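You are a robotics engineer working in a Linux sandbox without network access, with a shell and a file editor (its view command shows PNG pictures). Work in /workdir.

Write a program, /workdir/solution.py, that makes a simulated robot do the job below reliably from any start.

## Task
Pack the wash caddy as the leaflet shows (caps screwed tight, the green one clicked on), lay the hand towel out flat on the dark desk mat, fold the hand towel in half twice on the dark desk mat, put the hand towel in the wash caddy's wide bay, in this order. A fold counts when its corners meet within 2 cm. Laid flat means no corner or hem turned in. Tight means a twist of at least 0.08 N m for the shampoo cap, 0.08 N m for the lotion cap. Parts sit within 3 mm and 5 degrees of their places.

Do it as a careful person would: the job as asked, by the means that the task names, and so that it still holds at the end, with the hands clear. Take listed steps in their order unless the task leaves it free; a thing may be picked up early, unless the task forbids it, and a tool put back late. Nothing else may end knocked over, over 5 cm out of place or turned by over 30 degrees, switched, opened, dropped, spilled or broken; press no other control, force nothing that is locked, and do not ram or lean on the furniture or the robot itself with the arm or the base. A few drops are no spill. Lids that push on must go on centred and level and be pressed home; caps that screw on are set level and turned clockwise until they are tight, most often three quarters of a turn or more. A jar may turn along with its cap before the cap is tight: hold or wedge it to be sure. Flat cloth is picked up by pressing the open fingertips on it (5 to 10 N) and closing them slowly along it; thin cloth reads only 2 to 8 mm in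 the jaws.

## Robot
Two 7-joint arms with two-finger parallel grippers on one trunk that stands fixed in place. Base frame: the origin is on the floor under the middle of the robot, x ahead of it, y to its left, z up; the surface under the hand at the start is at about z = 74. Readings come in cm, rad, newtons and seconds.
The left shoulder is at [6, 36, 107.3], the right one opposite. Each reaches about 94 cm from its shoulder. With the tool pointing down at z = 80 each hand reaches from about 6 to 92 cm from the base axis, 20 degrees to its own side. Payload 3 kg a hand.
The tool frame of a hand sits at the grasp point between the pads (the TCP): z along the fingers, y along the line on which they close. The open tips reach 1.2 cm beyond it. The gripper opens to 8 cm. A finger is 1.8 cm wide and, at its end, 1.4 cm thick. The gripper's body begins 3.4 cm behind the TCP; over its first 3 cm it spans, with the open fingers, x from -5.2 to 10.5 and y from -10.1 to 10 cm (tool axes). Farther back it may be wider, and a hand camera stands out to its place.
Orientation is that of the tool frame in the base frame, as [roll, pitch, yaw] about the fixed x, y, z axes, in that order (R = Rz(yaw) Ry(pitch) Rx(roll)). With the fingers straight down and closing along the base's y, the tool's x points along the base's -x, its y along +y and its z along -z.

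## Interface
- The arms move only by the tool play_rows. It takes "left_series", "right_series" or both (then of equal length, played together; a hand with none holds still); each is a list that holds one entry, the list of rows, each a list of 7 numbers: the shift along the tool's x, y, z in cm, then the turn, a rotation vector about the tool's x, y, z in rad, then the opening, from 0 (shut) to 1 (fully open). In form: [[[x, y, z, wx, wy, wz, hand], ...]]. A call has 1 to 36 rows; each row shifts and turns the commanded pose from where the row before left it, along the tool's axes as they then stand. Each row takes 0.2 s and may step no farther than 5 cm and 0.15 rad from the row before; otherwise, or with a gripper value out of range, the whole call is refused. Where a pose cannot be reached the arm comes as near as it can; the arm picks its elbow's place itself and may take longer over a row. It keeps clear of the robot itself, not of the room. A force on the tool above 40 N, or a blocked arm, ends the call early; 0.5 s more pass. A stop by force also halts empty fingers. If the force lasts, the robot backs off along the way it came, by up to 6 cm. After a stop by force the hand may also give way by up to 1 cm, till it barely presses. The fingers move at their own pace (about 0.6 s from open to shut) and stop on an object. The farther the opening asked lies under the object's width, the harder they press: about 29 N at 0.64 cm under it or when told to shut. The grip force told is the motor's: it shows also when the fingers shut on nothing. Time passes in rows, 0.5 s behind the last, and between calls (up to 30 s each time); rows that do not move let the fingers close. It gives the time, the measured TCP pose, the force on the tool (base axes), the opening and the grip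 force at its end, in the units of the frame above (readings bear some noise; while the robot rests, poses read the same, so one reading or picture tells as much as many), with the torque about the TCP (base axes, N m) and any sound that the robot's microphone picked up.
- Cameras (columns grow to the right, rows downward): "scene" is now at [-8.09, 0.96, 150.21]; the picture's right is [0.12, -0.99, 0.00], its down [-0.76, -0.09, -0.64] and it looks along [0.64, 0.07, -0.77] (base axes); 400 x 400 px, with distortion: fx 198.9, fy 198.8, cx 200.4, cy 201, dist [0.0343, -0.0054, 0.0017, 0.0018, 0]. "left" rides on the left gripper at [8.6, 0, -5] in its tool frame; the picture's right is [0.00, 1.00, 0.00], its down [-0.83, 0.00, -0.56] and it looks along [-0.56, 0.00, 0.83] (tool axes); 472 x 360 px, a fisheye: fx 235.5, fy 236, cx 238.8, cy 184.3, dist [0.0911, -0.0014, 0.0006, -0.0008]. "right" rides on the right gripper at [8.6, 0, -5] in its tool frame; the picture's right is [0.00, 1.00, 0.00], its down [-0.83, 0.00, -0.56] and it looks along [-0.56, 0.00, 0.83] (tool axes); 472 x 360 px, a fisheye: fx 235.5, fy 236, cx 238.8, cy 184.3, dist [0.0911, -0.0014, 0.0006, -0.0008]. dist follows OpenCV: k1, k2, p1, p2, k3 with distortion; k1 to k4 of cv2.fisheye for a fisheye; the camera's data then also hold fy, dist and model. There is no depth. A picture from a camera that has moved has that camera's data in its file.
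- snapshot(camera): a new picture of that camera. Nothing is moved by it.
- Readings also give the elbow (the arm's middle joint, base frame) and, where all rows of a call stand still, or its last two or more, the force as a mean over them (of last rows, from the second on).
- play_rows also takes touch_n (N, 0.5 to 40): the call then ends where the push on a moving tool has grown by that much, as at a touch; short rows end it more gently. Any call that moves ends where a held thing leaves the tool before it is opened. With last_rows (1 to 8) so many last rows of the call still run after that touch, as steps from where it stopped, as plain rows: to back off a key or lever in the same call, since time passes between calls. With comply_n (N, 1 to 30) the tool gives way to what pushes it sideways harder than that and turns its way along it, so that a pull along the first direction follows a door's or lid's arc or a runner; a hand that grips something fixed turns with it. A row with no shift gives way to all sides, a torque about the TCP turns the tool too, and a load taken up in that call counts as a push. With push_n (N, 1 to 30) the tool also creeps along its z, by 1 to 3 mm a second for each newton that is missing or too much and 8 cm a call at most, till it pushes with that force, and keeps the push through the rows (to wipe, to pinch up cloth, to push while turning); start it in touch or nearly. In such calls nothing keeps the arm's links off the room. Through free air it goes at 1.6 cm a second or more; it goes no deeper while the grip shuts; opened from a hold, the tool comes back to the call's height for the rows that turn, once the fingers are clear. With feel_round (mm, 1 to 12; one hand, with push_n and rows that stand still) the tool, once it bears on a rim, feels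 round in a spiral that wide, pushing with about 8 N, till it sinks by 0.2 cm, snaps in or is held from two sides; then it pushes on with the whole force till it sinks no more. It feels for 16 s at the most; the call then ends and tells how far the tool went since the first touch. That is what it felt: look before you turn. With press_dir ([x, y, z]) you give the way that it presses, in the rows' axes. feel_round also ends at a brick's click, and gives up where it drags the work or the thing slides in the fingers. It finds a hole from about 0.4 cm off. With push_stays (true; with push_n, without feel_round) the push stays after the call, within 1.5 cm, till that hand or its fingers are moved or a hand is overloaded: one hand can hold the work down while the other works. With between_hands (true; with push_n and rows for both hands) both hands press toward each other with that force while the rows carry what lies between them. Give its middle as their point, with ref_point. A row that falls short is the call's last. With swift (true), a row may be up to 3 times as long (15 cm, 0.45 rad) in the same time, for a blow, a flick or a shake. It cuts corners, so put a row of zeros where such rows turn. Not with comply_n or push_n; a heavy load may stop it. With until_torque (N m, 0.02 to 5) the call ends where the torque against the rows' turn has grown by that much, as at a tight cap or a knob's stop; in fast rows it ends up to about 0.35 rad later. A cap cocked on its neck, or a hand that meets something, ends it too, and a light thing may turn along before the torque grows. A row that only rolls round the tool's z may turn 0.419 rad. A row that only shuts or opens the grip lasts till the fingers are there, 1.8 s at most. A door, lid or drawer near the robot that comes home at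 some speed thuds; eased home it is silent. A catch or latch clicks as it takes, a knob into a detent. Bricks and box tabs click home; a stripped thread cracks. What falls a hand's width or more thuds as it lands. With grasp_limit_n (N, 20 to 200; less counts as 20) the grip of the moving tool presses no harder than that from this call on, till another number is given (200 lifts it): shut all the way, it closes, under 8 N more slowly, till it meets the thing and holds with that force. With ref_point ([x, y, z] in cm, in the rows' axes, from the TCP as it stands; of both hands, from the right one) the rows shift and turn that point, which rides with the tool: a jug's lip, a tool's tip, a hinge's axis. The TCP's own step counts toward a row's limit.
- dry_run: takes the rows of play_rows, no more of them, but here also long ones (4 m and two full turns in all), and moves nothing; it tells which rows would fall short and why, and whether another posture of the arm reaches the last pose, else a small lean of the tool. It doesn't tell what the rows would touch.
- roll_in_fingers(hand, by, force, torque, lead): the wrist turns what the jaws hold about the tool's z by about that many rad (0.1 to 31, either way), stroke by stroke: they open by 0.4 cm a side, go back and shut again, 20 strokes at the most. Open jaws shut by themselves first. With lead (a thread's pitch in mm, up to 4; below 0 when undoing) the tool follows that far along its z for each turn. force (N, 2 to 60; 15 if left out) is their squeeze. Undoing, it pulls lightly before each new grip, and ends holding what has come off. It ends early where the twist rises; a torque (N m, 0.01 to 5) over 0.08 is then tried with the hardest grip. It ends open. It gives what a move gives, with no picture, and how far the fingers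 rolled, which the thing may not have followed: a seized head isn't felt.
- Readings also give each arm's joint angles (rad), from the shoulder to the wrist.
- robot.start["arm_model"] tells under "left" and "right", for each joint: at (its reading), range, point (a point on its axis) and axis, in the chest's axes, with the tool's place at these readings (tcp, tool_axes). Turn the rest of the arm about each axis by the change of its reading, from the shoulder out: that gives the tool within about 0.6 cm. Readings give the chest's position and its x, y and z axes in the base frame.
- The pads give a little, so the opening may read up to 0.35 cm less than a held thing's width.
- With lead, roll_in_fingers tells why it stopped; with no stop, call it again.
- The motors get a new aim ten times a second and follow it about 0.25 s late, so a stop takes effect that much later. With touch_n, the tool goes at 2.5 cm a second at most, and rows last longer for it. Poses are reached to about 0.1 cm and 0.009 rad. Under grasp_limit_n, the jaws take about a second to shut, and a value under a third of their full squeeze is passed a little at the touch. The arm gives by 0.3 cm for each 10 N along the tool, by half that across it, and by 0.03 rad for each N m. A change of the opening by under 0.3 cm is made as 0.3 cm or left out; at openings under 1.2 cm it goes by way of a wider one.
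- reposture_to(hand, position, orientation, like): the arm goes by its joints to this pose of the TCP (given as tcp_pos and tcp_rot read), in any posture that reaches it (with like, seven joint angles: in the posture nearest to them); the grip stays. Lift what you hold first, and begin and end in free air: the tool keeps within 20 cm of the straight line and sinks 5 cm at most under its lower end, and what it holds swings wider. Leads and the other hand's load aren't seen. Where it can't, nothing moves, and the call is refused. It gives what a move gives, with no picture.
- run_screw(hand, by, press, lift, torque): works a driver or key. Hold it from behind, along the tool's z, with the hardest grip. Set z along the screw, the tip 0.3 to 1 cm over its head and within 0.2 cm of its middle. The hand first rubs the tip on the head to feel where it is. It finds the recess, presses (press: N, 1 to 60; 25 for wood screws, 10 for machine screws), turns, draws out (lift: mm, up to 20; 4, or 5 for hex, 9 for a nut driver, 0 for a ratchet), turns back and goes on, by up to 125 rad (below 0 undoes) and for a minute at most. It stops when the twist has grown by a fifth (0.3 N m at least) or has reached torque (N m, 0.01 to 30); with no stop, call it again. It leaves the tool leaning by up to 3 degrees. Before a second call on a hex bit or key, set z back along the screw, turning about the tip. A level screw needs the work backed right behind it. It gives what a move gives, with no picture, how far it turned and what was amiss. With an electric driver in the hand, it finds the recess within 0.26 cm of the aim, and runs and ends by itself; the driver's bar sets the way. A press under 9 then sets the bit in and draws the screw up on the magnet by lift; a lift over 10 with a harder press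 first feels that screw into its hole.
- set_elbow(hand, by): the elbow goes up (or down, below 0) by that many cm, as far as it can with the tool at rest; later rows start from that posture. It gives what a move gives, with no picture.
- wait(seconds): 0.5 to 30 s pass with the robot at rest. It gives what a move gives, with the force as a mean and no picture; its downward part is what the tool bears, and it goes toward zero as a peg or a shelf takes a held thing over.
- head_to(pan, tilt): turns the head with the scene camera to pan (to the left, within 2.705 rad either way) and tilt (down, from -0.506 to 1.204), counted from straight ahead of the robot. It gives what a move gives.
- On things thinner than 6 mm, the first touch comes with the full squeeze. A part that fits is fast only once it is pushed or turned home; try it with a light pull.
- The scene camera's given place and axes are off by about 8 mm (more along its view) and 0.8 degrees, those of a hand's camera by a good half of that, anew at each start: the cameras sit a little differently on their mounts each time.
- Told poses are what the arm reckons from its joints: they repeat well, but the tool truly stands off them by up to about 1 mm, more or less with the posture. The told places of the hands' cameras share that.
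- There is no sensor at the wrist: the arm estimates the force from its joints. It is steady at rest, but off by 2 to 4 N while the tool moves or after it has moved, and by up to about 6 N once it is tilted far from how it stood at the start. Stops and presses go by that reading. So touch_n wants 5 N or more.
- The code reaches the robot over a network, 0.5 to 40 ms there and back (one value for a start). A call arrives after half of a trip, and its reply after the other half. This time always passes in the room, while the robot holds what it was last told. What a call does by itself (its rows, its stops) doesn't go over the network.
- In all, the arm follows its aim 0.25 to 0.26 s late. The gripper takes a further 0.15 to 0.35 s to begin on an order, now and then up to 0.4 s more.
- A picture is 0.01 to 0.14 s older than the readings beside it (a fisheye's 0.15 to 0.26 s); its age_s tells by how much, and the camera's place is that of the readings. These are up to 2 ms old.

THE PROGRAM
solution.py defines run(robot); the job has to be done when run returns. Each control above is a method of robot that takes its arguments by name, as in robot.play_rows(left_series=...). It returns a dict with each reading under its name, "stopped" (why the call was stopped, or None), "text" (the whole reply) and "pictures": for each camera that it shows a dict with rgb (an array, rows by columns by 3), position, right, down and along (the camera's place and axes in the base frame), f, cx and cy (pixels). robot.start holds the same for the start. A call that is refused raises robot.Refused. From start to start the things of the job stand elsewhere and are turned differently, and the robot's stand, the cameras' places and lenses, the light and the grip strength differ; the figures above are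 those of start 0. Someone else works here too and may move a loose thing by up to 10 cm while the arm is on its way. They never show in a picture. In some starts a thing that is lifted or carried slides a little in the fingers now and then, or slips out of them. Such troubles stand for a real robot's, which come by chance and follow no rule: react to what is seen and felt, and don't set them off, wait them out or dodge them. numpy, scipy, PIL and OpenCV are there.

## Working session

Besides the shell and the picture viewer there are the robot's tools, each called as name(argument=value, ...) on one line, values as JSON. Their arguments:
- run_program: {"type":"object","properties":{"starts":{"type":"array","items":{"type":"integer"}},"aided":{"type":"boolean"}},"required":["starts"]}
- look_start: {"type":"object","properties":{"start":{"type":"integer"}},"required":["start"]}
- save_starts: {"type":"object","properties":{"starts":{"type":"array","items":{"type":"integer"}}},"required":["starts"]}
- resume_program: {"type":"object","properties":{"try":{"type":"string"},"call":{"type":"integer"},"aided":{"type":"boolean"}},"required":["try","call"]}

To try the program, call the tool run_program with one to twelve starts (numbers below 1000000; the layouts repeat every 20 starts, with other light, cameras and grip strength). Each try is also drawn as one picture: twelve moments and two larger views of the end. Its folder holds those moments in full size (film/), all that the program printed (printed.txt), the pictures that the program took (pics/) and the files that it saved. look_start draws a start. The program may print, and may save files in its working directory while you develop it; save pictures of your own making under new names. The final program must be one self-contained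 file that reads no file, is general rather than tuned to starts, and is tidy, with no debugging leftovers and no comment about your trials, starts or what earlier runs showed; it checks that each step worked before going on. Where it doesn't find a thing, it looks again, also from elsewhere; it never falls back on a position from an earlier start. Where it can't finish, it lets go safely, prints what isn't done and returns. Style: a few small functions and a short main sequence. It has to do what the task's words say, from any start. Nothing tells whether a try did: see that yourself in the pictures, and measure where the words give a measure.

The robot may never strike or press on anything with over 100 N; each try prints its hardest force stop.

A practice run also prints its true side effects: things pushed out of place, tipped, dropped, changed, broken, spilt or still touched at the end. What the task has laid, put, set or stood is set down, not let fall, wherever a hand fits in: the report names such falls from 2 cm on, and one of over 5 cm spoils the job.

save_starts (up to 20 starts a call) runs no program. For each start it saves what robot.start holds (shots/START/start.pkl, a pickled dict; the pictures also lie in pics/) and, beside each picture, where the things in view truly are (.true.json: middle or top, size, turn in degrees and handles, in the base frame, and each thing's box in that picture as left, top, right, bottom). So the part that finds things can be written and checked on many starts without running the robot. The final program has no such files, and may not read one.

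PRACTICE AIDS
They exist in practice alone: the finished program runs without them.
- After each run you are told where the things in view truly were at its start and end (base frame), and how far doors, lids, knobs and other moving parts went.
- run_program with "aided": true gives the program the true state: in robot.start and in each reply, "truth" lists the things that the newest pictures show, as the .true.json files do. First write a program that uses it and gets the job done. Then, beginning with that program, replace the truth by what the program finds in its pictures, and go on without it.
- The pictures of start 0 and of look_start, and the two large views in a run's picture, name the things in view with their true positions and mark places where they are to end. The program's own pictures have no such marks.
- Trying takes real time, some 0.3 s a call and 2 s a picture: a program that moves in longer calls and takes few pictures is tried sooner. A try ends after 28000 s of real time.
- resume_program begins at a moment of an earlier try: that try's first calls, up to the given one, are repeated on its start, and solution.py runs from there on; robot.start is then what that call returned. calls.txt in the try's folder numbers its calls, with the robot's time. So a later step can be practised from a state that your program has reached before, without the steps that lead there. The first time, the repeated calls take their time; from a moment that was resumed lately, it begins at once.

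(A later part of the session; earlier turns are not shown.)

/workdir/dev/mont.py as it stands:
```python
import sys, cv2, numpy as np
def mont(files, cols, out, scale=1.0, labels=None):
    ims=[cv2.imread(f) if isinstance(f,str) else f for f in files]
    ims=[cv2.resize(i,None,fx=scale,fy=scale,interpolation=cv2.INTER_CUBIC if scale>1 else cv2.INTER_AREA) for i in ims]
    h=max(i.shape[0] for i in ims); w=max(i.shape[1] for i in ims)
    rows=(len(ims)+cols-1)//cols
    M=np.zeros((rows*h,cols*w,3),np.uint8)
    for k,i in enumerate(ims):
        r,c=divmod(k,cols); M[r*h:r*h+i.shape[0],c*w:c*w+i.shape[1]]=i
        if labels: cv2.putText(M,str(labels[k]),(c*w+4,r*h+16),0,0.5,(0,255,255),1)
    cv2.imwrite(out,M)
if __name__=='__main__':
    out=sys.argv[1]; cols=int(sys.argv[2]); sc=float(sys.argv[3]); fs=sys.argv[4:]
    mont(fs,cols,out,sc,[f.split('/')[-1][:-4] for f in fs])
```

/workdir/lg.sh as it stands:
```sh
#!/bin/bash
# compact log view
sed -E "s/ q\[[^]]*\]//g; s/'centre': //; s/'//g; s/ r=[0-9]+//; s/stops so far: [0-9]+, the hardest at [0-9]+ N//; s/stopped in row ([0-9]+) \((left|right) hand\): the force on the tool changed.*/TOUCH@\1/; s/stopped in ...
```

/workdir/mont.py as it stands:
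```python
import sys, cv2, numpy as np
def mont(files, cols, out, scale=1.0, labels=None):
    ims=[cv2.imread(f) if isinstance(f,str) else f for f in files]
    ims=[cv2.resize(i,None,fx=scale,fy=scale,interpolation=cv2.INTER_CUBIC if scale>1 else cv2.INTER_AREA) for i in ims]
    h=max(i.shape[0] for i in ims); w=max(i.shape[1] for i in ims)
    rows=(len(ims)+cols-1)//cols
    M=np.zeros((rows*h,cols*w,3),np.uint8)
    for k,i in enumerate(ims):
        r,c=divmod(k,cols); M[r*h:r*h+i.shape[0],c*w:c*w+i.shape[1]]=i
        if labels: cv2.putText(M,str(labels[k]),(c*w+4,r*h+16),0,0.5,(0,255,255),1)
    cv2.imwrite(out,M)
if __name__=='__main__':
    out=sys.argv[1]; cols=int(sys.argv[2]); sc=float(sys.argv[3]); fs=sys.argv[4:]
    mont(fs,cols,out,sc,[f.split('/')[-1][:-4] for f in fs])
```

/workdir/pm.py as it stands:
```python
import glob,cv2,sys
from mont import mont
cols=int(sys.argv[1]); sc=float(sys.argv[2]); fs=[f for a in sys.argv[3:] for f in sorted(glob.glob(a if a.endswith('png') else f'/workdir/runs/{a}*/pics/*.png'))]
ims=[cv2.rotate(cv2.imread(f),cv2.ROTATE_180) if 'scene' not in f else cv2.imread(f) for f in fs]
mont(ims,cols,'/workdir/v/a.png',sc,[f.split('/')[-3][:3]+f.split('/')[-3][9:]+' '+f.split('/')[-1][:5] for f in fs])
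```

run_program(starts=[20,21,23,26,29,33,39,47], aided=true)

```text
start 20: the program ran to its end; ended at 416 s after 184 calls; force stops 0; side effects: none; picture: runs/014_start20/film.png
truly, at the start (base frame, cm): shampoo bottle middle [45.0, -27.8, 79.4], turned -90.0 degrees; lotion bottle middle [62.0, -27.8, 79.4], turned -90.0 degrees; mist bottle middle [53.5, -27.8, 80.2], turned -90.0 degrees; shampoo cap middle [53.5, -34.5, 75.4], turned -90.0 degrees; lotion cap middle [45.0, -34.5, 75.4], turned -90.0 degrees; mist cap middle [62.0, -34.5, 76.2], turned -90.0 degrees; hand towel middle [54.9, 31.5, 76.6], its own corners [[47.3, 41.1, 74.3], [59.6, 38.6, 74.3], [69.5, 27.6, 74.6], [53.3, 38.6, 76.8]], 23% lying open; dark desk mat top [58.5, 9.0, 74.0], turned -90.0 degrees; wash caddy's wide bay top [53.5, -2.4, 74.6], turned -90.0 degrees; bottle tray middle [53.5, -31.0, 74.6], turned -90.0 degrees; wash caddy middle [53.5, -7.0, 76.3], turned -90.0 degrees; wash caddy leaflet middle [81.2, -4.0, 87.3], turned -86.0 degrees
truly, at the end (base frame, cm): shampoo bottle middle [61.7, -16.9, 79.6], turned -91.0 degrees; lotion bottle middle [53.4, -16.8, 79.6], turned -92.0 degrees; mist bottle middle [45.3, -16.7, 80.4], turned -90.0 degrees; shampoo cap middle [61.7, -16.9, 84.0], turned 173.0 degrees; lotion cap middle [53.4, -16.8, 84.0], turned 177.0 degrees; mist cap middle [45.3, -16.7, 84.9], turned -90.0 degrees; hand towel middle [54.9, 31.5, 76.6], its own corners [[47.3, 41.1, 74.3], [59.6, 38.6, 74.3], [69.5, 27.6, 74.6], [53.3, 38.6, 76.8]], 23% lying open; dark desk mat top [58.5, 9.0, 74.0], turned -90.0 degrees; wash caddy's wide bay top [53.5, -2.4, 74.6], turned -90.0 degrees; bottle tray middle [53.5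, -31.0, 74.6], turned -90.0 degrees; wash caddy middle [53.5, -7.0, 76.3], turned -90.0 degrees; wash caddy leaflet middle [81.2, -4.0, 87.3], turned -86.0 degrees
the grip missed ('cap', 'pink')

start 21: the program ran to its end; ended at 768 s after 400 calls; force stops 0; side effects: none; picture: runs/014_start21/film.png
truly, at the start (base frame, cm): shampoo bottle middle [50.0, -42.8, 79.4], turned -90.0 degrees; lotion bottle middle [67.0, -42.8, 79.4], turned -90.0 degrees; mist bottle middle [58.5, -42.8, 80.2], turned -90.0 degrees; shampoo cap middle [58.5, -49.5, 75.4], turned -90.0 degrees; lotion cap middle [50.0, -49.5, 75.4], turned -90.0 degrees; mist cap middle [67.0, -49.5, 76.2], turned -90.0 degrees; hand towel middle [59.9, 16.5, 76.6], its own corners [[52.3, 26.1, 74.3], [64.6, 23.6, 74.3], [74.5, 12.6, 74.6], [58.3, 23.6, 76.8]], 23% lying open; dark desk mat top [63.5, -6.0, 74.0], turned -90.0 degrees; wash caddy's wide bay top [58.5, -17.4, 74.6], turned -90.0 degrees; bottle tray middle [58.5, -46.0, 74.6], turned -90.0 degrees; wash caddy middle [58.5, -22.0, 76.3], turned -90.0 degrees; socket bar switch middle [98.9, 19.8, 82.1], turned to -6.0 degrees (shut -6.0, open 6.0); wash caddy leaflet middle [86.7, -20.3, 87.3], turned -92.0 degrees
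truly, at the end (base frame, cm): shampoo bottle middle [66.7, -31.8, 79.6], turned -90.0 degrees; lotion bottle middle [58.4, -31.9, 79.6], turned -91.0 degrees; mist bottle middle [50.3, -31.9, 80.4], turned 0.0 degrees; shampoo cap middle [58.5, -49.5, 75.4], turned -90.0 degrees; lotion cap middle [50.0, -49.5, 75.4], turned -90.0 degrees; mist cap middle [67.0, -49.5, 76.2], turned -90.0 degrees; hand towel middle [59.9, 16.5, 76.6], its own corners [[52.3, 26.1, 74.3], [64.6, 23.6, 74.3], [74.5, 12.6, 74.6], [58.3, 23.6, 76.8]], 23% lying open; dark desk mat top [63.5, -6.0, 74.0], turned -90.0 degrees; wash caddy's wide bay top [58.5, -17.4, 74.6], turned -90.0 degrees; bottle tray middle [58.5, -46.0, 74.6], turned -90.0 degrees; wash caddy middle [58.5, -22.0, 76.3], turned -90.0 degrees; wash caddy leaflet middle [86.7, -20.3, 87.3], turned -92.0 degrees; socket bar switch middle [98.9, 19.8, 82.1], turned to -6.0 degrees (shut -6.0, open 6.0)
truly, parts that move: socket bar switch turns from -6 (shut) to 6 (open) degrees: -6 at the start, -6 to -6 on the way, -6 at the end
cannot get a steady sight of ['caddy']
stopped in row 3 (right hand): the held thing left the tool; the commanded pose is now the measured one
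cannot get a steady sight of ['caddy']
cannot get a steady sight of ['caddy']
cannot get a steady sight of ['caddy']
stopped in row 20 (right hand): the held thing left the tool; the commanded pose is now the measured one
cannot get a steady sight of ['caddy']
give up ('bottle', 'blue') could not be packed

start 23: the program ran to its end; ended at 777 s after 400 calls; force stops 0; side effects: none; picture: runs/014_start23/film.png
truly, at the start (base frame, cm): shampoo bottle middle [45.0, -47.8, 79.4], turned -90.0 degrees; lotion bottle middle [62.0, -47.8, 79.4], turned -90.0 degrees; mist bottle middle [53.5, -47.8, 80.2], turned -90.0 degrees; shampoo cap middle [53.5, -54.5, 75.4], turned -90.0 degrees; lotion cap middle [45.0, -54.5, 75.4], turned -90.0 degrees; mist cap middle [62.0, -54.5, 76.2], turned -90.0 degrees; hand towel middle [54.9, 11.5, 76.6], its own corners [[47.3, 21.1, 74.3], [59.6, 18.6, 74.3], [69.5, 7.6, 74.6], [53.3, 18.6, 76.8]], 23% lying open; dark desk mat top [58.5, -11.0, 74.0], turned -90.0 degrees; wash caddy's wide bay top [53.5, -22.4, 74.6], turned -90.0 degrees; wash caddy middle [53.5, -27.0, 76.3], turned -90.0 degrees; socket bar switch middle [93.9, 14.8, 82.1], turned to -6.0 degrees (shut -6.0, open 6.0); bottle tray middle [53.5, -51.0, 74.6], turned -90.0 degrees
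truly, at the end (base frame, cm): shampoo bottle middle [61.8, -36.7, 79.6], turned -90.0 degrees; lotion bottle middle [62.0, -47.8, 79.4], turned -90.0 degrees; mist bottle middle [57.4, -53.8, 76.2], turned 164.0 degrees; shampoo cap middle [52.9, -54.7, 75.4], turned -101.0 degrees; lotion cap middle [45.0, -54.5, 75.4], turned -90.0 degrees; mist cap middle [62.0, -54.5, 76.2], turned -90.0 degrees; hand towel middle [54.9, 11.5, 76.6], its own corners [[47.3, 21.1, 74.3], [59.6, 18.6, 74.3], [69.5, 7.6, 74.6], [53.3, 18.6, 76.8]], 23% lying open; dark desk mat top [58.5, -11.0, 74.0], turned -90.0 degrees; wash caddy's wide bay top [53.5, -22.4, 74.6], turned -90.0 degrees; bottle tray middle [53.5, -51.0, 74.6], turned -90.0 degrees; wash caddy middle [53.5, -27.0, 76.3], turned -90.0 degrees; wash caddy leaflet middle [82.9, -26.4, 87.3], turned -93.0 degrees; socket bar switch middle [93.9, 14.8, 82.1], turned to -6.0 degrees (shut -6.0, open 6.0)
truly, parts that move: socket bar switch turns from -6 (shut) to 6 (open) degrees: -6 at the start, -6 to -6 on the way, -6 at the end
stopped in row 7 (right hand): the held thing left the tool; the commanded pose is now the measured one
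cannot get a steady sight of [('bottle', 'green')]
cannot get a steady sight of [('bottle', 'green')]
cannot get a steady sight of [('bottle', 'green')]
cannot get a steady sight of [('bottle', 'green')]
cannot get a steady sight of [('bottle', 'green')]
cannot get a steady sight of [('bottle', 'green')]
cannot get a steady sight of [('bottle', 'green')]
the grip missed ('bottle', 'green')
give up ('bottle', 'green') could not be packed

start 26: the program ran to its end; ended at 239 s after 127 calls; force stops 0; side effects: wash mist on the floor; picture: runs/014_start26/film.png
truly, at the start (base frame, cm): shampoo bottle middle [35.0, -47.8, 79.4], turned -90.0 degrees; lotion bottle middle [52.0, -47.8, 79.4], turned -90.0 degrees; mist bottle middle [43.5, -47.8, 80.2], turned -90.0 degrees; shampoo cap middle [43.5, -54.5, 75.4], turned -90.0 degrees; lotion cap middle [35.0, -54.5, 75.4], turned -90.0 degrees; mist cap middle [52.0, -54.5, 76.2], turned -90.0 degrees; hand towel middle [44.9, 11.5, 76.6], its own corners [[37.3, 21.1, 74.3], [49.6, 18.6, 74.3], [59.5, 7.6, 74.6], [43.3, 18.6, 76.8]], 23% lying open; dark desk mat top [48.5, -11.0, 74.0], turned -90.0 degrees; wash caddy's wide bay top [43.5, -22.4, 74.6], turned -90.0 degrees; wash caddy middle [43.5, -27.0, 76.3], turned -90.0 degrees; bottle tray middle [43.5, -51.0, 74.6], turned -90.0 degrees; wash caddy leaflet middle [71.5, -25.4, 87.3], turned -92.0 degrees
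truly, at the end (base frame, cm): shampoo bottle middle [51.7, -36.9, 79.6], turned -90.0 degrees; lotion bottle middle [52.0, -47.8, 79.4], turned -90.0 degrees; mist bottle middle [29.9, -42.8, 1.8], turned 177.0 degrees; shampoo cap middle [43.5, -54.5, 75.4], turned -90.0 degrees; lotion cap middle [35.0, -54.5, 75.4], turned -90.0 degrees; mist cap middle [52.0, -54.5, 76.2], turned -90.0 degrees; hand towel middle [44.9, 11.5, 76.6], its own corners [[37.3, 21.1, 74.3], [49.6, 18.6, 74.3], [59.5, 7.6, 74.6], [43.3, 18.6, 76.8]], 23% lying open; dark desk mat top [48.5, -11.0, 74.0], turned -90.0 degrees; wash caddy's wide bay top [43.5, -22.4, 74.6], turned -90.0 degrees; bottle tray middle [43.5, -51.0, 74.6], turned -90.0 degrees; wash caddy middle [43.5, -27.0, 76.3], turned -90.0 degrees; wash caddy leaflet middle [71.5, -25.4, 87.3], turned -92.0 degrees
cannot get a steady sight of ['caddy']
stopped in row 5 (right hand): the held thing left the tool; the commanded pose is now the measured one
give up cannot find [('bottle', 'green'), ('cap', 'green')]

start 29: the program ran to its end; ended at 816 s after 417 calls; force stops 0; side effects: none; picture: runs/014_start29/film.png
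truly, at the start (base frame, cm): shampoo bottle middle [35.0, -32.8, 79.4], turned -90.0 degrees; lotion bottle middle [52.0, -32.8, 79.4], turned -90.0 degrees; mist bottle middle [43.5, -32.8, 80.2], turned -90.0 degrees; shampoo cap middle [43.5, -39.5, 75.4], turned -90.0 degrees; lotion cap middle [35.0, -39.5, 75.4], turned -90.0 degrees; mist cap middle [52.0, -39.5, 76.2], turned -90.0 degrees; hand towel middle [44.9, 26.5, 76.6], its own corners [[37.3, 36.1, 74.3], [49.6, 33.6, 74.3], [59.5, 22.6, 74.6], [43.3, 33.6, 76.8]], 23% lying open; dark desk mat top [48.5, 4.0, 74.0], turned -90.0 degrees; wash caddy's wide bay top [43.5, -7.4, 74.6], turned -90.0 degrees; wash caddy middle [43.5, -12.0, 76.3], turned -90.0 degrees; wash caddy leaflet middle [70.5, -13.0, 87.3], turned -90.0 degrees; bottle tray middle [43.5, -36.0, 74.6], turned -90.0 degrees; socket bar switch middle [83.9, 29.8, 82.1], turned to -6.0 degrees (shut -6.0, open 6.0)
truly, at the end (base frame, cm): shampoo bottle middle [51.7, -21.8, 79.6], turned -90.0 degrees; lotion bottle middle [52.0, -32.8, 79.4], turned -90.0 degrees; mist bottle middle [40.6, -38.3, 76.2], turned 129.0 degrees; shampoo cap middle [45.2, -40.8, 75.4], turned -78.0 degrees; lotion cap middle [35.0, -39.5, 75.4], turned -90.0 degrees; mist cap middle [52.0, -39.5, 76.2], turned -90.0 degrees; hand towel middle [44.9, 26.5, 76.6], its own corners [[37.3, 36.1, 74.3], [49.6, 33.6, 74.3], [59.5, 22.6, 74.6], [43.3, 33.6, 76.8]], 23% lying open; dark desk mat top [48.5, 4.0, 74.0], turned -90.0 degrees; wash caddy's wide bay top [43.5, -7.4, 74.6], turned -90.0 degrees; bottle tray middle [43.5, -36.0, 74.6], turned -90.0 degrees; wash caddy middle [43.5, -12.0, 76.3], turned -90.0 degrees; wash caddy leaflet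 middle [70.5, -13.0, 87.3], turned -90.0 degrees; socket bar switch middle [83.9, 29.8, 82.1], turned to -6.0 degrees (shut -6.0, open 6.0)
truly, parts that move: socket bar switch turns from -6 (shut) to 6 (open) degrees: -6 at the start, -6 to -6 on the way, -6 at the end
cannot get a steady sight of ['caddy']
cannot get a steady sight of ['caddy']
cannot get a steady sight of ['caddy']
stopped in row 7 (right hand): the held thing left the tool; the commanded pose is now the measured one
cannot get a steady sight of [('bottle', 'green')]
cannot get a steady sight of [('bottle', 'green')]
cannot get a steady sight of [('bottle', 'green')]
cannot get a steady sight of [('bottle', 'green')]
cannot get a steady sight of [('bottle', 'green')]
give up ('bottle', 'green') could not be packed

start 33: the program ran to its end; ended at 724 s after 377 calls; force stops 0; side effects: none; picture: runs/014_start33/film.png
truly, at the start (base frame, cm): shampoo bottle middle [35.0, -37.8, 79.4], turned -90.0 degrees; lotion bottle middle [52.0, -37.8, 79.4], turned -90.0 degrees; mist bottle middle [43.5, -37.8, 80.2], turned -90.0 degrees; shampoo cap middle [43.5, -44.5, 75.4], turned -90.0 degrees; lotion cap middle [35.0, -44.5, 75.4], turned -90.0 degrees; mist cap middle [52.0, -44.5, 76.2], turned -90.0 degrees; hand towel middle [44.9, 21.5, 76.6], its own corners [[37.3, 31.1, 74.3], [49.6, 28.6, 74.3], [59.5, 17.6, 74.6], [43.3, 28.6, 76.8]], 23% lying open; dark desk mat top [48.5, -1.0, 74.0], turned -90.0 degrees; wash caddy's wide bay top [43.5, -12.4, 74.6], turned -90.0 degrees; bottle tray middle [43.5, -41.0, 74.6], turned -90.0 degrees; wash caddy leaflet middle [71.8, -15.1, 87.3], turned -84.0 degrees; wash caddy middle [43.5, -17.0, 76.3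], turned -90.0 degrees; socket bar switch middle [83.9, 24.8, 82.1], turned to -6.0 degrees (shut -6.0, open 6.0)
truly, at the end (base frame, cm): shampoo bottle middle [51.7, -26.8, 79.6], turned -90.0 degrees; lotion bottle middle [54.3, -38.1, 79.4], turned -42.0 degrees; mist bottle middle [48.3, -40.6, 76.2], turned -164.0 degrees; shampoo cap middle [43.5, -44.5, 75.4], turned -90.0 degrees; lotion cap middle [35.0, -44.5, 75.4], turned -90.0 degrees; mist cap middle [53.3, -45.9, 76.2], turned -109.0 degrees; hand towel middle [44.9, 21.5, 76.6], its own corners [[37.3, 31.1, 74.3], [49.6, 28.6, 74.3], [59.5, 17.6, 74.6], [43.3, 28.6, 76.8]], 23% lying open; dark desk mat top [48.5, -1.0, 74.0], turned -90.0 degrees; wash caddy's wide bay top [43.5, -12.4, 74.6], turned -90.0 degrees; bottle tray middle [43.5, -41.0, 74.6], turned -90.0 degrees; wash caddy middle [43.5, -17.0, 76.3], turned -90.0 degrees; wash caddy leaflet middle [71.8, -15.1, 87.3], turned -84.0 degrees; socket bar switch middle [83.9, 24.8, 82.1], turned to -6.0 degrees (shut -6.0, open 6.0)
truly, parts that move: socket bar switch turns from -6 (shut) to 6 (open) degrees: -6 at the start, -6 to -6 on the way, -6 at the end
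cannot get a steady sight of ['caddy']
cannot get a steady sight of ['caddy']
cannot get a steady sight of ['caddy']
cannot get a steady sight of ['caddy']
cannot get a steady sight of ['caddy']
stopped in row 9 (right hand): the held thing left the tool; the commanded pose is now the measured one
the grip missed ('bottle', 'green')
the grip missed ('bottle', 'green')
the grip missed ('bottle', 'green')
give up ('bottle', 'green') could not be packed

start 39: the program ran to its end; ended at 929 s after 476 calls; force stops 0; side effects: none; picture: runs/014_start39/film.png
truly, at the start (base frame, cm): shampoo bottle middle [50.0, -47.8, 79.4], turned -90.0 degrees; lotion bottle middle [67.0, -47.8, 79.4], turned -90.0 degrees; mist bottle middle [58.5, -47.8, 80.2], turned -90.0 degrees; shampoo cap middle [58.5, -54.5, 75.4], turned -90.0 degrees; lotion cap middle [50.0, -54.5, 75.4], turned -90.0 degrees; mist cap middle [67.0, -54.5, 76.2], turned -90.0 degrees; hand towel middle [59.9, 11.5, 76.6], its own corners [[52.3, 21.1, 74.3], [64.6, 18.6, 74.3], [74.5, 7.6, 74.6], [58.3, 18.6, 76.8]], 23% lying open; dark desk mat top [63.5, -11.0, 74.0], turned -90.0 degrees; wash caddy's wide bay top [58.5, -22.4, 74.6], turned -90.0 degrees; bottle tray middle [58.5, -51.0, 74.6], turned -90.0 degrees; wash caddy middle [58.5, -27.0, 76.3], turned -90.0 degrees
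truly, at the end (base frame, cm): shampoo bottle middle [66.8, -36.8, 79.6], turned -90.0 degrees; lotion bottle middle [67.0, -47.8, 79.4], turned -90.0 degrees; mist bottle middle [58.2, -48.6, 80.2], turned -92.0 degrees; shampoo cap middle [58.5, -54.5, 75.4], turned -90.0 degrees; lotion cap middle [50.0, -54.5, 75.4], turned -90.0 degrees; mist cap middle [67.0, -54.5, 76.2], turned -90.0 degrees; hand towel middle [59.9, 11.5, 76.6], its own corners [[52.3, 21.1, 74.3], [64.6, 18.6, 74.3], [74.5, 7.6, 74.6], [58.3, 18.6, 76.8]], 23% lying open; dark desk mat top [63.5, -11.0, 74.0], turned -90.0 degrees; wash caddy's wide bay top [58.5, -22.4, 74.6], turned -90.0 degrees; bottle tray middle [58.5, -51.0, 74.6], turned -90.0 degrees; wash caddy middle [58.5, -27.0, 76.3], turned -90.0 degrees; wash caddy leaflet middle [87.0, -24.2, 87.3], turned -83.0 degrees
cannot get a steady sight of ['caddy']
cannot get a steady sight of ['caddy']
cannot get a steady sight of ['caddy']
cannot get a steady sight of ['caddy']
cannot get a steady sight of ['caddy']
cannot get a steady sight of ['caddy']
cannot get a steady sight of ['caddy']
cannot get a steady sight of ['caddy']
cannot get a steady sight of ['caddy']
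give up ('bottle', 'green') could not be packed

start 47: the program ran to its end; ended at 931 s after 483 calls; force stops 0; side effects: none; picture: runs/014_start47/film.png
truly, at the start (base frame, cm): shampoo bottle middle [40.0, -47.8, 79.4], turned -90.0 degrees; lotion bottle middle [57.0, -47.8, 79.4], turned -90.0 degrees; mist bottle middle [48.5, -47.8, 80.2], turned -90.0 degrees; shampoo cap middle [48.5, -54.5, 75.4], turned -90.0 degrees; lotion cap middle [40.0, -54.5, 75.4], turned -90.0 degrees; mist cap middle [57.0, -54.5, 76.2], turned -90.0 degrees; hand towel middle [49.9, 11.5, 76.6], its own corners [[42.3, 21.1, 74.3], [54.6, 18.6, 74.3], [64.5, 7.6, 74.6], [48.3, 18.6, 76.8]], 23% lying open; dark desk mat top [53.5, -11.0, 74.0], turned -90.0 degrees; wash caddy's wide bay top [48.5, -22.4, 74.6], turned -90.0 degrees; wash caddy middle [48.5, -27.0, 76.3], turned -90.0 degrees; bottle tray middle [48.5, -51.0, 74.6], turned -90.0 degrees; wash caddy leaflet middle [75.5, -28.0, 87.3], turned -90.0 degrees; socket bar switch middle [88.9, 14.8, 82.1], turned to -6.0 degrees (shut -6.0, open 6.0)
truly, at the end (base frame, cm): shampoo bottle middle [56.8, -36.8, 79.6], turned -90.0 degrees; lotion bottle middle [57.0, -47.8, 79.4], turned -90.0 degrees; mist bottle middle [48.3, -47.4, 80.2], turned -94.0 degrees; shampoo cap middle [48.5, -54.5, 75.4], turned -90.0 degrees; lotion cap middle [40.0, -54.5, 75.4], turned -90.0 degrees; mist cap middle [57.0, -54.5, 76.2], turned -90.0 degrees; hand towel middle [49.9, 11.5, 76.6], its own corners [[42.3, 21.1, 74.3], [54.6, 18.6, 74.3], [64.5, 7.6, 74.6], [48.3, 18.6, 76.8]], 23% lying open; dark desk mat top [53.5, -11.0, 74.0], turned -90.0 degrees; wash caddy's wide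 bay top [48.5, -22.4, 74.6], turned -90.0 degrees; bottle tray middle [48.5, -51.0, 74.6], turned -90.0 degrees; wash caddy middle [48.5, -27.0, 76.3], turned -90.0 degrees; wash caddy leaflet middle [75.5, -28.0, 87.3], turned -90.0 degrees; socket bar switch middle [88.9, 14.8, 82.1], turned to -6.0 degrees (shut -6.0, open 6.0)
truly, parts that move: socket bar switch turns from -6 (shut) to 6 (open) degrees: -6 at the start, -6 to -6 on the way, -6 at the end
cannot get a steady sight of ['caddy']
cannot get a steady sight of ['caddy']
cannot get a steady sight of ['caddy']
cannot get a steady sight of ['caddy']
cannot get a steady sight of ['caddy']
cannot get a steady sight of ['caddy']
cannot get a steady sight of ['caddy']
cannot get a steady sight of ['caddy']
cannot get a steady sight of ['caddy']
give up ('bottle', 'green') could not be packed
```

```bash
cd /workdir; for s in 23 26 20; do echo == $s; ./lg.sh runs/014_start$s/log.txt | grep -v 'snap right' | awk '/KIT/{n++} n>=2 && n<=2' | cut -c1-170 | head -42; done; grep -h "left the tool" runs/014_start*/log.txt | grep '#' | cut -c1-110,170-330; ./lg.sh runs/014_start20/log.txt | grep -E "AIM|SPY|TROUB|feel|push_n|roll"| cut -c1-200
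```

```text
== 23
KIT {caddy: [-0.13,-0.0,74.61,-0.0],bp: [-0.23,-0.01,74.6,-0.01],cp: [-0.17,0.05,74.4],bg: [-0.13,0.07,74.39,-0.01],cg: [-0.21,0.05,74.39],bb: [-0.18,0.06,74.4,0.01],cb: 
 #36 t=61.4 r:p[53.38,-47.69,89.95] F[-0.1,-0.3,0.2] g6.18
AIM [(bottle,green)] 1.0 [[0.01,0.02]]
 #38 t=62.5 r:p[53.27,-47.68,87.95] F[-0.1,0.8,2.6] g6.18
 #39 t=63.2 r:p[53.46,-47.73,87.87] F[-0.2,0.2,1.3] g6.18
 #40 t=63.9 r:p[53.31,-47.69,88.01] F[0.1,0.4,1.0] g6.18
 #41 t=64.6 r:p[53.41,-47.74,87.98] F[-0.3,1.2,1.9] g6.18
 #42 t=67.3 {touch_n: 8} r:p[53.44,-47.7,82.94] F[0.1,-0.4,2.9] g6.18
 #43 t=69.0 r:p[53.43,-47.72,82.94] F[-0.1,-0.9,3.0] g3.58
 #44 t=70.1 r:p[53.39,-47.73,84.91] F[-0.1,-0.2,-1.7] g3.58
 #45 t=72.8 r:p[45.12,-36.72,89.71] F[-0.6,0.2,2.8] g3.58
AIM [caddy] 0.18 [[0.21,-0.16]]
 #47 t=77.5 r:p[49.46,-46.73,101.98] F[0.2,0.4,-0.1] g3.58
 #49 t=81.5 r:p[51.34,-44.78,103.08] F[-2.4,-0.1,1.1] g3.58
 #51 t=85.0 r:p[56.41,-41.76,102.02] F[-2.4,1.5,0.4] g3.58
 #53 t=89.3 r:p[45.18,-36.68,89.65] F[-2.3,0.5,0.1] g3.58
AIM [caddy] 0.16 [[0.12,-0.41]]
 #55 t=94.0 r:p[49.29,-46.77,102.06] F[0.9,0.1,-1.2] g3.58
 #57 t=97.9 r:p[51.39,-44.64,103.01] F[-0.9,-0.4,-0.4] g3.58
 #59 t=101.5 r:p[56.38,-41.84,101.93] F[-0.4,0.0,2.0] g3.58
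 #61 t=105.7 r:p[45.16,-36.6,89.7] F[-0.1,1.3,0.1] g3.55
AIM [caddy] 0.21 [[-0.11,-0.05]]
 #63 t=110.4 r:p[49.49,-46.82,101.94] F[-2.4,1.4,-1.1] g3.55
 #65 t=114.3 r:p[51.44,-44.76,103.11] F[-2.8,0.2,-0.6] g3.55
 #67 t=117.9 r:p[56.32,-41.67,102.03] F[-3.3,-1.3,-1.5] g3.55
 #69 t=122.1 r:p[45.21,-36.68,89.66] F[0.0,0.6,0.2] g3.52
AIM [caddy] 0.26 [[0.01,-0.05]]
 #71 t=126.8 r:p[49.36,-46.62,102.02] F[-2.5,0.6,0.1] g3.52
 #73 t=128.4 r:p[50.2,-45.95,102.98] F[-2.0,0.5,1.2] g0.0 heard: thud stopped in row 7 (right hand): the held thing left the tool; the commanded pose is now the measured 
TROUBLE stopped in row 7 (right hand): the held thing left the tool; the commanded pose is now the measured one
 #74 t=130.1 r:p[50.17,-45.98,102.99] F[-1.4,-0.2,0.3] g5.54
 #75 t=131.2 r:p[50.12,-45.98,107.99] F[-0.2,1.4,-0.1] g5.54
 #76 t=133.5 r:p[49.46,-46.7,97.05] F[-1.1,1.7,1.5] g5.54
 #78 t=137.5 r:p[51.32,-44.7,97.99] F[-0.6,-0.1,-0.9] g5.54
 #80 t=141.0 r:p[56.38,-41.81,97.06] F[-2.2,0.5,0.8] g5.54
== 26
KIT {caddy: [-0.07,-0.04,74.61,-0.0],bp: [-0.15,0.01,74.6,-0.01],cp: [-0.12,-0.02,74.41],bg: [-0.11,0.02,74.4,-0.01],cg: [-0.12,-0.01,74.4],bb: [-0.14,-0.01,74.4,0.01],cb
 #35 t=60.5 r:p[43.41,-47.76,89.93] F[2.2,-0.8,-0.5] g6.17
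AIM [(bottle,green)] 1.0 [[0.01,0.0]]
 #37 t=61.5 r:p[43.4,-47.76,87.96] F[1.1,0.8,-1.9] g6.17
 #38 t=64.2 {touch_n: 8} r:p[43.35,-47.8,82.98] F[-0.1,1.1,-0.1] g6.17
 #39 t=65.8 r:p[43.35,-47.8,82.97] F[-0.3,1.0,-0.5] g3.57
 #40 t=66.7 r:p[43.34,-47.8,85.01] F[1.5,1.9,-5.2] g3.57
 #41 t=69.4 r:p[35.21,-36.78,89.64] F[2.7,1.6,-1.4] g3.57
AIM [caddy] 0.27 [[-0.74,-0.11]]
 #43 t=74.2 r:p[39.46,-46.73,102.03] F[2.0,0.7,-5.4] g3.57
 #45 t=78.2 r:p[41.44,-44.84,103.03] F[1.1,0.2,-3.6] g3.57
 #47 t=81.8 r:p[46.39,-41.8,101.95] F[-1.6,0.1,-1.6] g3.57
 #49 t=86.0 r:p[35.3,-36.74,89.66] F[1.2,1.7,-1.6] g3.55
AIM [caddy] 0.23 [[0.0,-0.05]]
 #51 t=90.8 r:p[39.44,-46.77,102.02] F[1.5,0.7,-2.4] g3.55
 #53 t=94.9 r:p[41.44,-44.79,103.1] F[-1.5,-1.5,-2.2] g3.55
 #55 t=98.5 r:p[46.49,-41.77,101.95] F[2.0,-2.4,-2.6] g3.55
 #57 t=102.7 r:p[35.17,-36.62,89.71] F[1.7,-0.9,-4.3] g3.51
AIM [caddy] 0.23 [[0.11,-0.01]]
 #59 t=107.4 r:p[39.47,-46.78,102.06] F[-0.6,3.4,-1.2] g3.51
 #61 t=111.4 r:p[41.44,-44.79,102.99] F[-0.4,0.7,-1.7] g3.51
 #63 t=115.0 r:p[46.43,-41.74,102.07] F[-2.1,-0.3,-2.6] g3.51
 #65 t=119.4 r:p[35.3,-36.7,89.59] F[1.2,0.3,0.1] g3.51
AIM [caddy] 0.25 [[0.07,0.06]]
 #67 t=124.2 r:p[39.43,-46.8,102.1] F[1.1,1.2,-2.1] g3.51
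 #69 t=128.2 r:p[41.47,-44.76,103.03] F[1.0,2.6,-2.1] g3.51
 #71 t=131.8 r:p[46.46,-41.74,101.92] F[1.2,-2.4,-1.6] g3.51
 #73 t=135.8 r:p[43.31,-47.87,85.99] F[2.0,1.1,-1.8] g3.51
 #74 t=137.7 {touch_n: 6} r:p[43.46,-47.83,83.73] F[1.3,-0.4,-0.8] g3.51 TOUCH@7
TROUBLE cannot get a steady sight of [caddy]
 #75 t=139.2 r:p[43.45,-47.83,83.73] F[1.3,-0.1,-0.7] g5.53
 #76 t=140.4 r:p[43.48,-47.85,88.69] F[0.1,2.5,-1.8] g5.53
 #77 t=144.7 r:p[39.43,-46.84,97.05] F[0.1,0.2,-2.2] g5.53
 #79 t=148.7 r:p[41.43,-44.75,98.02] F[0.9,1.3,-0.9] g5.53
 #81 t=152.3 r:p[46.46,-41.79,97.05] F[-0.1,-1.4,-3.1] g5.53
== 20
KIT {caddy: [-0.2,-0.01,74.61,-0.0],bp: [-0.24,0.07,74.59,0.01],cp: [-0.27,0.01,74.39],bg: [-0.21,0.04,74.39,-0.01],cg: [-0.24,-0.01,74.38],bb: [-0.21,0.02,74.39,0.01],cb
 #36 t=61.5 r:p[53.26,-27.79,90.01] F[0.3,2.1,-0.8] g6.18
AIM [(bottle,green)] 1.0 [[0.02,0.03]]
 #38 t=62.6 r:p[53.31,-27.69,87.95] F[0.6,2.5,-0.3] g6.18
 #39 t=63.4 r:p[53.32,-27.81,87.9] F[0.9,3.4,-0.7] g6.18
 #40 t=64.1 r:p[53.3,-27.68,87.96] F[0.3,2.4,-0.7] g6.18
 #41 t=64.8 r:p[53.32,-27.83,87.94] F[-0.5,2.2,0.0] g6.18
 #42 t=67.3 {touch_n: 8} r:p[53.29,-27.68,82.91] F[0.3,2.1,0.2] g6.18
 #43 t=68.8 r:p[53.28,-27.65,83.03] F[0.5,1.3,0.3] g3.58
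 #44 t=69.8 r:p[53.27,-27.73,84.87] F[-0.5,2.2,-3.5] g3.58
 #45 t=72.5 r:p[45.19,-16.77,89.71] F[1.0,3.1,-0.6] g3.58
AIM [caddy] 0.3 [[-0.28,0.02]]
 #47 t=73.4 r:p[44.92,-16.79,88.71] F[-0.6,1.8,-0.8] g3.58
SPY over socket (bottle,green) [44.96,-16.75,83.17,-0.0,0.25,-0.0] [45.1,-16.8,85.9] [45.1,-16.8,85.9]
 #49 t=76.7 {touch_n: 6} r:p[45.04,-16.76,83.21] F[-1.0,0.4,0.1] g3.58 TOUCH@13
 #50 t=78.0 r:p[44.93,-16.79,83.22] F[-0.4,1.4,-0.6] g5.47
 #51 t=79.1 r:p[44.94,-16.79,88.17] F[0.0,2.0,-2.7] g5.47
 #52 t=83.4 r:p[49.12,-26.73,97.02] F[-1.5,2.5,-0.7] g5.47
 #54 t=87.4 r:p[51.14,-24.78,98.04] F[-0.3,1.2,-1.7] g5.47
 #56 t=91.0 r:p[56.2,-21.7,97.05] F[0.2,1.3,-1.0] g5.47
  #87 t=164.0 r=356   r:p[58.05, -42.89, 85.02] F[-0.5, 1.1, -1.2] g2.56 q[-0.0, 0.4, -0.1, 2.1, 0.0, 0.9, -0.ool; the commanded pose is now the measured one
  #275 t=535.1 r=1332   r:p[54.45, -41.89, 102.11] F[0.6, 2.6, -2.1] g2.21 q[0.7, -0.2, -0.7, 2.4, -0.4, 0.9, thing left the tool; the commanded pose is now the measured one
  #73 t=128.4 r=284   r:p[50.2, -45.95, 102.98] F[-2.0, 0.5, 1.2] g0.0 q[0.3, -0.2, -0.4, 2.4, -0.3, 1.0, -1.0 left the tool; the commanded pose is now the measured one
  #107 t=200.2 r=467   r:p[35.5, -37.36, 102.05] F[0.2, 2.1, 0.8] g0.0 q[0.1, -0.6, -0.1, 2.7, -0.1, 1.2, -0.0ol; the commanded pose is now the measured one
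  #209 t=399.7 r=998   r:p[43.94, -28.2, 102.57] F[-1.7, -0.5, -0.4] g0.0 q[0.1, -0.4, 0.1, 2.5, 0.2, 1.1, 0.7 left the tool; the commanded pose is now the measured one
  #318 t=613.1 r=1475   r:p[40.68, -35.66, 103.09] F[0.3, -1.0, 1.5] g0.88 q[0.3, -0.5, -0.2, 2.6, -0.2, 1.2, hing left the tool; the commanded pose is now the measured one
AIM [(bottle,pink)] 1.0 [[-0.02,0.01]]
AIM [caddy] 0.67 [[0.01,0.04]]
SPY over socket (bottle,pink) [61.53,-16.75,82.21,-0.0,0.25,-0.0] [61.6,-16.8,85.1] [61.6,-16.8,85.1]
AIM [(bottle,green)] 1.0 [[0.02,0.03]]
AIM [caddy] 0.3 [[-0.28,0.02]]
SPY over socket (bottle,green) [44.96,-16.75,83.17,-0.0,0.25,-0.0] [45.1,-16.8,85.9] [45.1,-16.8,85.9]
AIM [(bottle,blue)] 1.0 [[0.02,0.07]]
AIM [caddy] 0.52 [[-0.05,-0.02]]
SPY over socket (bottle,blue) [53.29,-16.76,82.2,-0.0,0.25,-0.0] [53.4,-16.8,85.1] [53.4,-16.8,85.1]
AIM [(cap,pink)] 1.0 [[0.06,-0.06]]
TROUBLE the grip missed (cap,pink)
AIM [(cap,pink)] 1.0 [[0.02,-0.09]]
AIM [caddy,(bottle,pink)] 0.78 [[0.02,0.04],[-0.05,0.03]]
SPY over neck (cap,pink) [61.44,-16.72,84.7,0.0,0.0,0.0] [61.5,-16.7,86.2] [61.7,-16.8,79.6]
 #106 t=230.1 roll_in_fingers {by: 16,force: 20,torque: 0.15,lead: 3} r:p[61.7,-16.83,84.8] F[0.8,1.5,-1.6] g4.38 fingers rolled: 12.601 strokes: 7 stopped: the twist at the wrist rose to the torque a
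AIM [(cap,blue)] 0.97 [[0.01,-0.11]]
AIM [caddy,(bottle,blue)] 0.99 [[-0.0,-0.01],[-0.06,-0.01]]
SPY over neck (cap,blue) [53.17,-16.75,84.7,0.0,0.0,0.0] [53.1,-16.8,86.1] [53.4,-16.8,79.6]
 #136 t=277.9 {push_n: 10,press_dir: [0.0,0.0,1.0]} r:p[53.33,-16.76,85.44] F[-0.1,-0.2,7.0] g2.82
 #137 t=338.3 roll_in_fingers {by: 16,force: 20,torque: 0.15,lead: 3} r:p[53.37,-16.82,85.09] F[0.4,1.2,-2.3] g4.48 fingers rolled: 12.601 strokes: 7 stopped: the twist at the wrist rose to the torque
AIM [(cap,green)] 0.9 [[0.06,0.07]]
AIM [caddy,(bottle,green)] 0.46 [[0.12,-0.04],[-0.09,-0.02]]
SPY over neck (cap,green) [44.96,-16.69,85.7,0.0,0.25,0.0] [45.1,-16.7,88.7] [45.2,-16.8,80.4]
 #167 t=384.6 {push_n: 10,press_dir: [-0.25,0.0,0.97]} r:p[45.06,-16.7,85.56] F[-0.9,0.6,7.5] g2.85 heard: snap
 #168 t=387.7 {push_n: 25,press_dir: [-0.25,0.0,0.97]} r:p[45.16,-16.63,85.56] F[-4.5,-2.5,25.8] g2.85
```

```bash
cd /workdir; for s in 21 23 26 29 33 39 47; do echo == $s; ./lg.sh runs/014_start$s/log.txt | awk '/KIT/{n++; printf "\n  "} n>=2 && /#/ && !/snap/ { match($0,/ g[0-9.]+/); g=substr($0,RSTART+2,RLENGTH-2); if (g+0<4) { if (/touch_n/) {match($0,/p\[[^]]*\]/); printf "T%s ", substr($0,RSTART+1,RLENGTH-1)} else if (g!=last) printf "%s@%s ", g, substr($2,3); } last=g}' | head -9; done; ./lg.sh runs/014_start21/log.txt | sed -n '/#72 /,/#88 /p' | grep -v snap | cut -c1-140;  ./lg.sh runs/014_start20/log.txt | grep -B9 'grip missed' | cut -c1-140
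```

```text
== 21

  
  3.55@65.7 3.52@103.0 T[58.4,-42.86,83.94] 
  3.55@162.6 2.56@164.0 
  3.55@189.4 T[58.06,-42.97,83.02] 
  3.55@285.7 3.52@339.0 T[58.12,-43.05,83.77] 
  3.55@381.3 3.52@393.6 T[58.06,-43.14,83.74] 
  3.55@477.4 3.52@502.4 2.21@535.1 0.0@539.1 T[57.87,-43.27,82.43] 
  3.55@565.4 3.52@585.5 T[54.41,-41.73,83.91] 
== 23

  
  3.58@69.0 3.55@105.7 3.52@122.1 0.0@128.4 
  
  
  
  
  
  
== 26

  
  3.57@65.8 3.55@86.0 3.51@102.7 T[43.46,-47.83,83.73] 
  3.57@161.9 3.55@186.8 3.51@190.8 0.0@200.2 == 29

  
  3.54@64.7 3.52@73.2 3.5@122.5 T[43.43,-32.7,83.78] 
  3.54@160.3 T[43.17,-32.72,83.2] 
  3.54@258.8 3.52@295.1 T[43.19,-32.55,83.19] 
  3.54@353.2 3.52@389.3 3.5@394.0 0.0@399.7 
  
  
  
== 33

  
  3.57@67.8 3.55@76.2 T[43.62,-37.69,83.12] 
  3.57@165.3 3.55@194.3 3.51@223.6 T[43.82,-37.61,84.15] 
  3.57@263.3 3.55@283.7 T[43.78,-37.56,83.36] 
  3.57@359.2 T[43.88,-37.48,82.96] 
  3.57@457.8 3.55@478.0 3.51@527.4 T[43.77,-37.44,83.8] 
  3.57@552.9 3.55@565.3 3.53@573.1 3.51@606.3 0.88@613.1 0.0@615.6 T[43.79,-37.38,82.42] 
  0.0@643.0 
== 39

  
  3.57@68.0 T[58.41,-47.95,82.95] 
  3.57@165.4 T[58.33,-48.08,82.96] 
  3.57@262.4 T[58.39,-48.14,82.95] 
  3.57@359.5 T[58.36,-48.2,83.01] 
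  3.57@455.9 T[58.38,-48.25,83.03] 
  3.57@551.5 T[58.35,-48.4,82.95] 
  3.57@647.8 T[58.3,-48.41,82.91] 
== 47

  
  3.55@68.9 T[48.25,-47.76,82.93] 
  3.55@165.4 T[48.31,-47.72,83.05] 
  3.55@263.1 T[48.37,-47.76,83.0] 
  3.55@358.3 T[48.43,-47.74,83.0] 
  3.55@454.9 T[48.3,-47.56,82.98] 
  3.54@553.0 3.55@553.9 T[48.2,-47.38,83.01] 
  3.55@649.6 T[48.12,-47.32,83.05] 
 #72 t=136.2 r:p[58.38,-42.83,85.98] F[1.2,1.9,-2.2] g3.52
 #73 t=138.1 {touch_n: 6} r:p[58.4,-42.86,83.94] F[2.2,1.0,-0.8] g3.52 TOUCH@7
TROUBLE cannot get a steady sight of [caddy]
 #74 t=139.6 r:p[58.4,-42.86,83.94] F[2.1,1.2,-0.7] g5.5
 #75 t=140.9 r:p[58.34,-42.86,88.97] F[2.9,-0.1,-0.9] g5.5
 #76 t=145.2 r:p[54.45,-41.82,96.91] F[1.7,2.0,-1.3] g5.5
 #78 t=149.2 r:p[56.42,-39.81,98.08] F[-0.3,0.7,-2.9] g5.5
 #80 t=152.8 r:p[61.38,-36.81,97.05] F[0.3,1.2,0.1] g5.5
KIT {caddy: [-0.09,-0.06,74.6,0.0],bp: [-0.14,-0.01,74.59,0.03],cp: [-0.09,-0.07,74.4],bg: [-0.03,-0.03,74.39,-0.02],cg: [-0.05,-0.05,74.39]
 #82 t=157.4 r:p[58.03,-42.93,89.95] F[1.3,0.3,-0.8] g6.21
AIM [(bottle,green)] 1.0 [[-0.03,0.03]]
 #84 t=158.6 r:p[58.07,-42.92,87.9] F[0.9,0.5,-0.7] g6.21
 #85 t=161.1 {touch_n: 8} r:p[58.07,-42.9,82.92] F[1.5,0.2,-1.7] g6.21
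 #86 t=162.6 r:p[58.05,-42.89,82.9] F[1.6,0.2,-1.2] g3.55
 #87 t=164.0 r:p[58.05,-42.89,85.02] F[-0.5,1.1,-1.2] g2.56 stopped in row 3 (right hand): the held thing left the tool; the commanded pose 
TROUBLE stopped in row 3 (right hand): the held thing left the tool; the commanded pose is now the measured one
 #88 t=165.5 r:p[58.06,-42.89,85.02] F[-0.3,1.0,-1.5] g5.54
 #77 t=124.5 r:p[56.31,-21.82,97.0] F[-0.9,1.7,-1.4] g5.47
 #78 snap right
KIT {caddy: [-0.18,-0.02,74.6,-0.0],bp: [-0.24,0.08,74.59,0.01],cp: [-0.23,0.04,74.39],bg: [-0.11,0.07,74.59,0.02],cg: [-0.23,0.04,74.39],bb
 #79 t=131.3 r:p[53.32,-34.45,82.02] F[0.3,1.7,-0.4] g5.47
 #80 snap right
AIM [(cap,pink)] 1.0 [[0.06,-0.06]]
 #81 t=132.2 r:p[53.32,-34.45,80.13] F[-0.8,3.2,-0.1] g5.47
 #82 t=134.5 {touch_n: 8} r:p[53.32,-34.48,76.11] F[0.1,2.7,0.6] g5.47
 #83 t=136.4 r:p[53.32,-34.48,76.1] F[0.4,2.5,0.4] g0.0
TROUBLE the grip missed (cap,pink)
```

```bash
cd /workdir; ls runs/014_start23/pics/ | grep right.png | sed -n '12,32p' | tr '\n' ' '; python3 pm.py 4 0.8 $(ls runs/014_start23/pics/*right.png | sed -n '15p;19p;23p;27p;29p;30p;31p;32p')
```

```text
041_right.png 044_right.png 046_right.png 057_right.png 060_right.png 062_right.png 065_right.png 067_right.png 070_right.png 072_right.png 075_right.png 077_right.png 080_right.png 082_right.png 085_right.png 087_right.png 090_right.png 096_right.png 098_right.png 101_right.png 103_right.png 
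```

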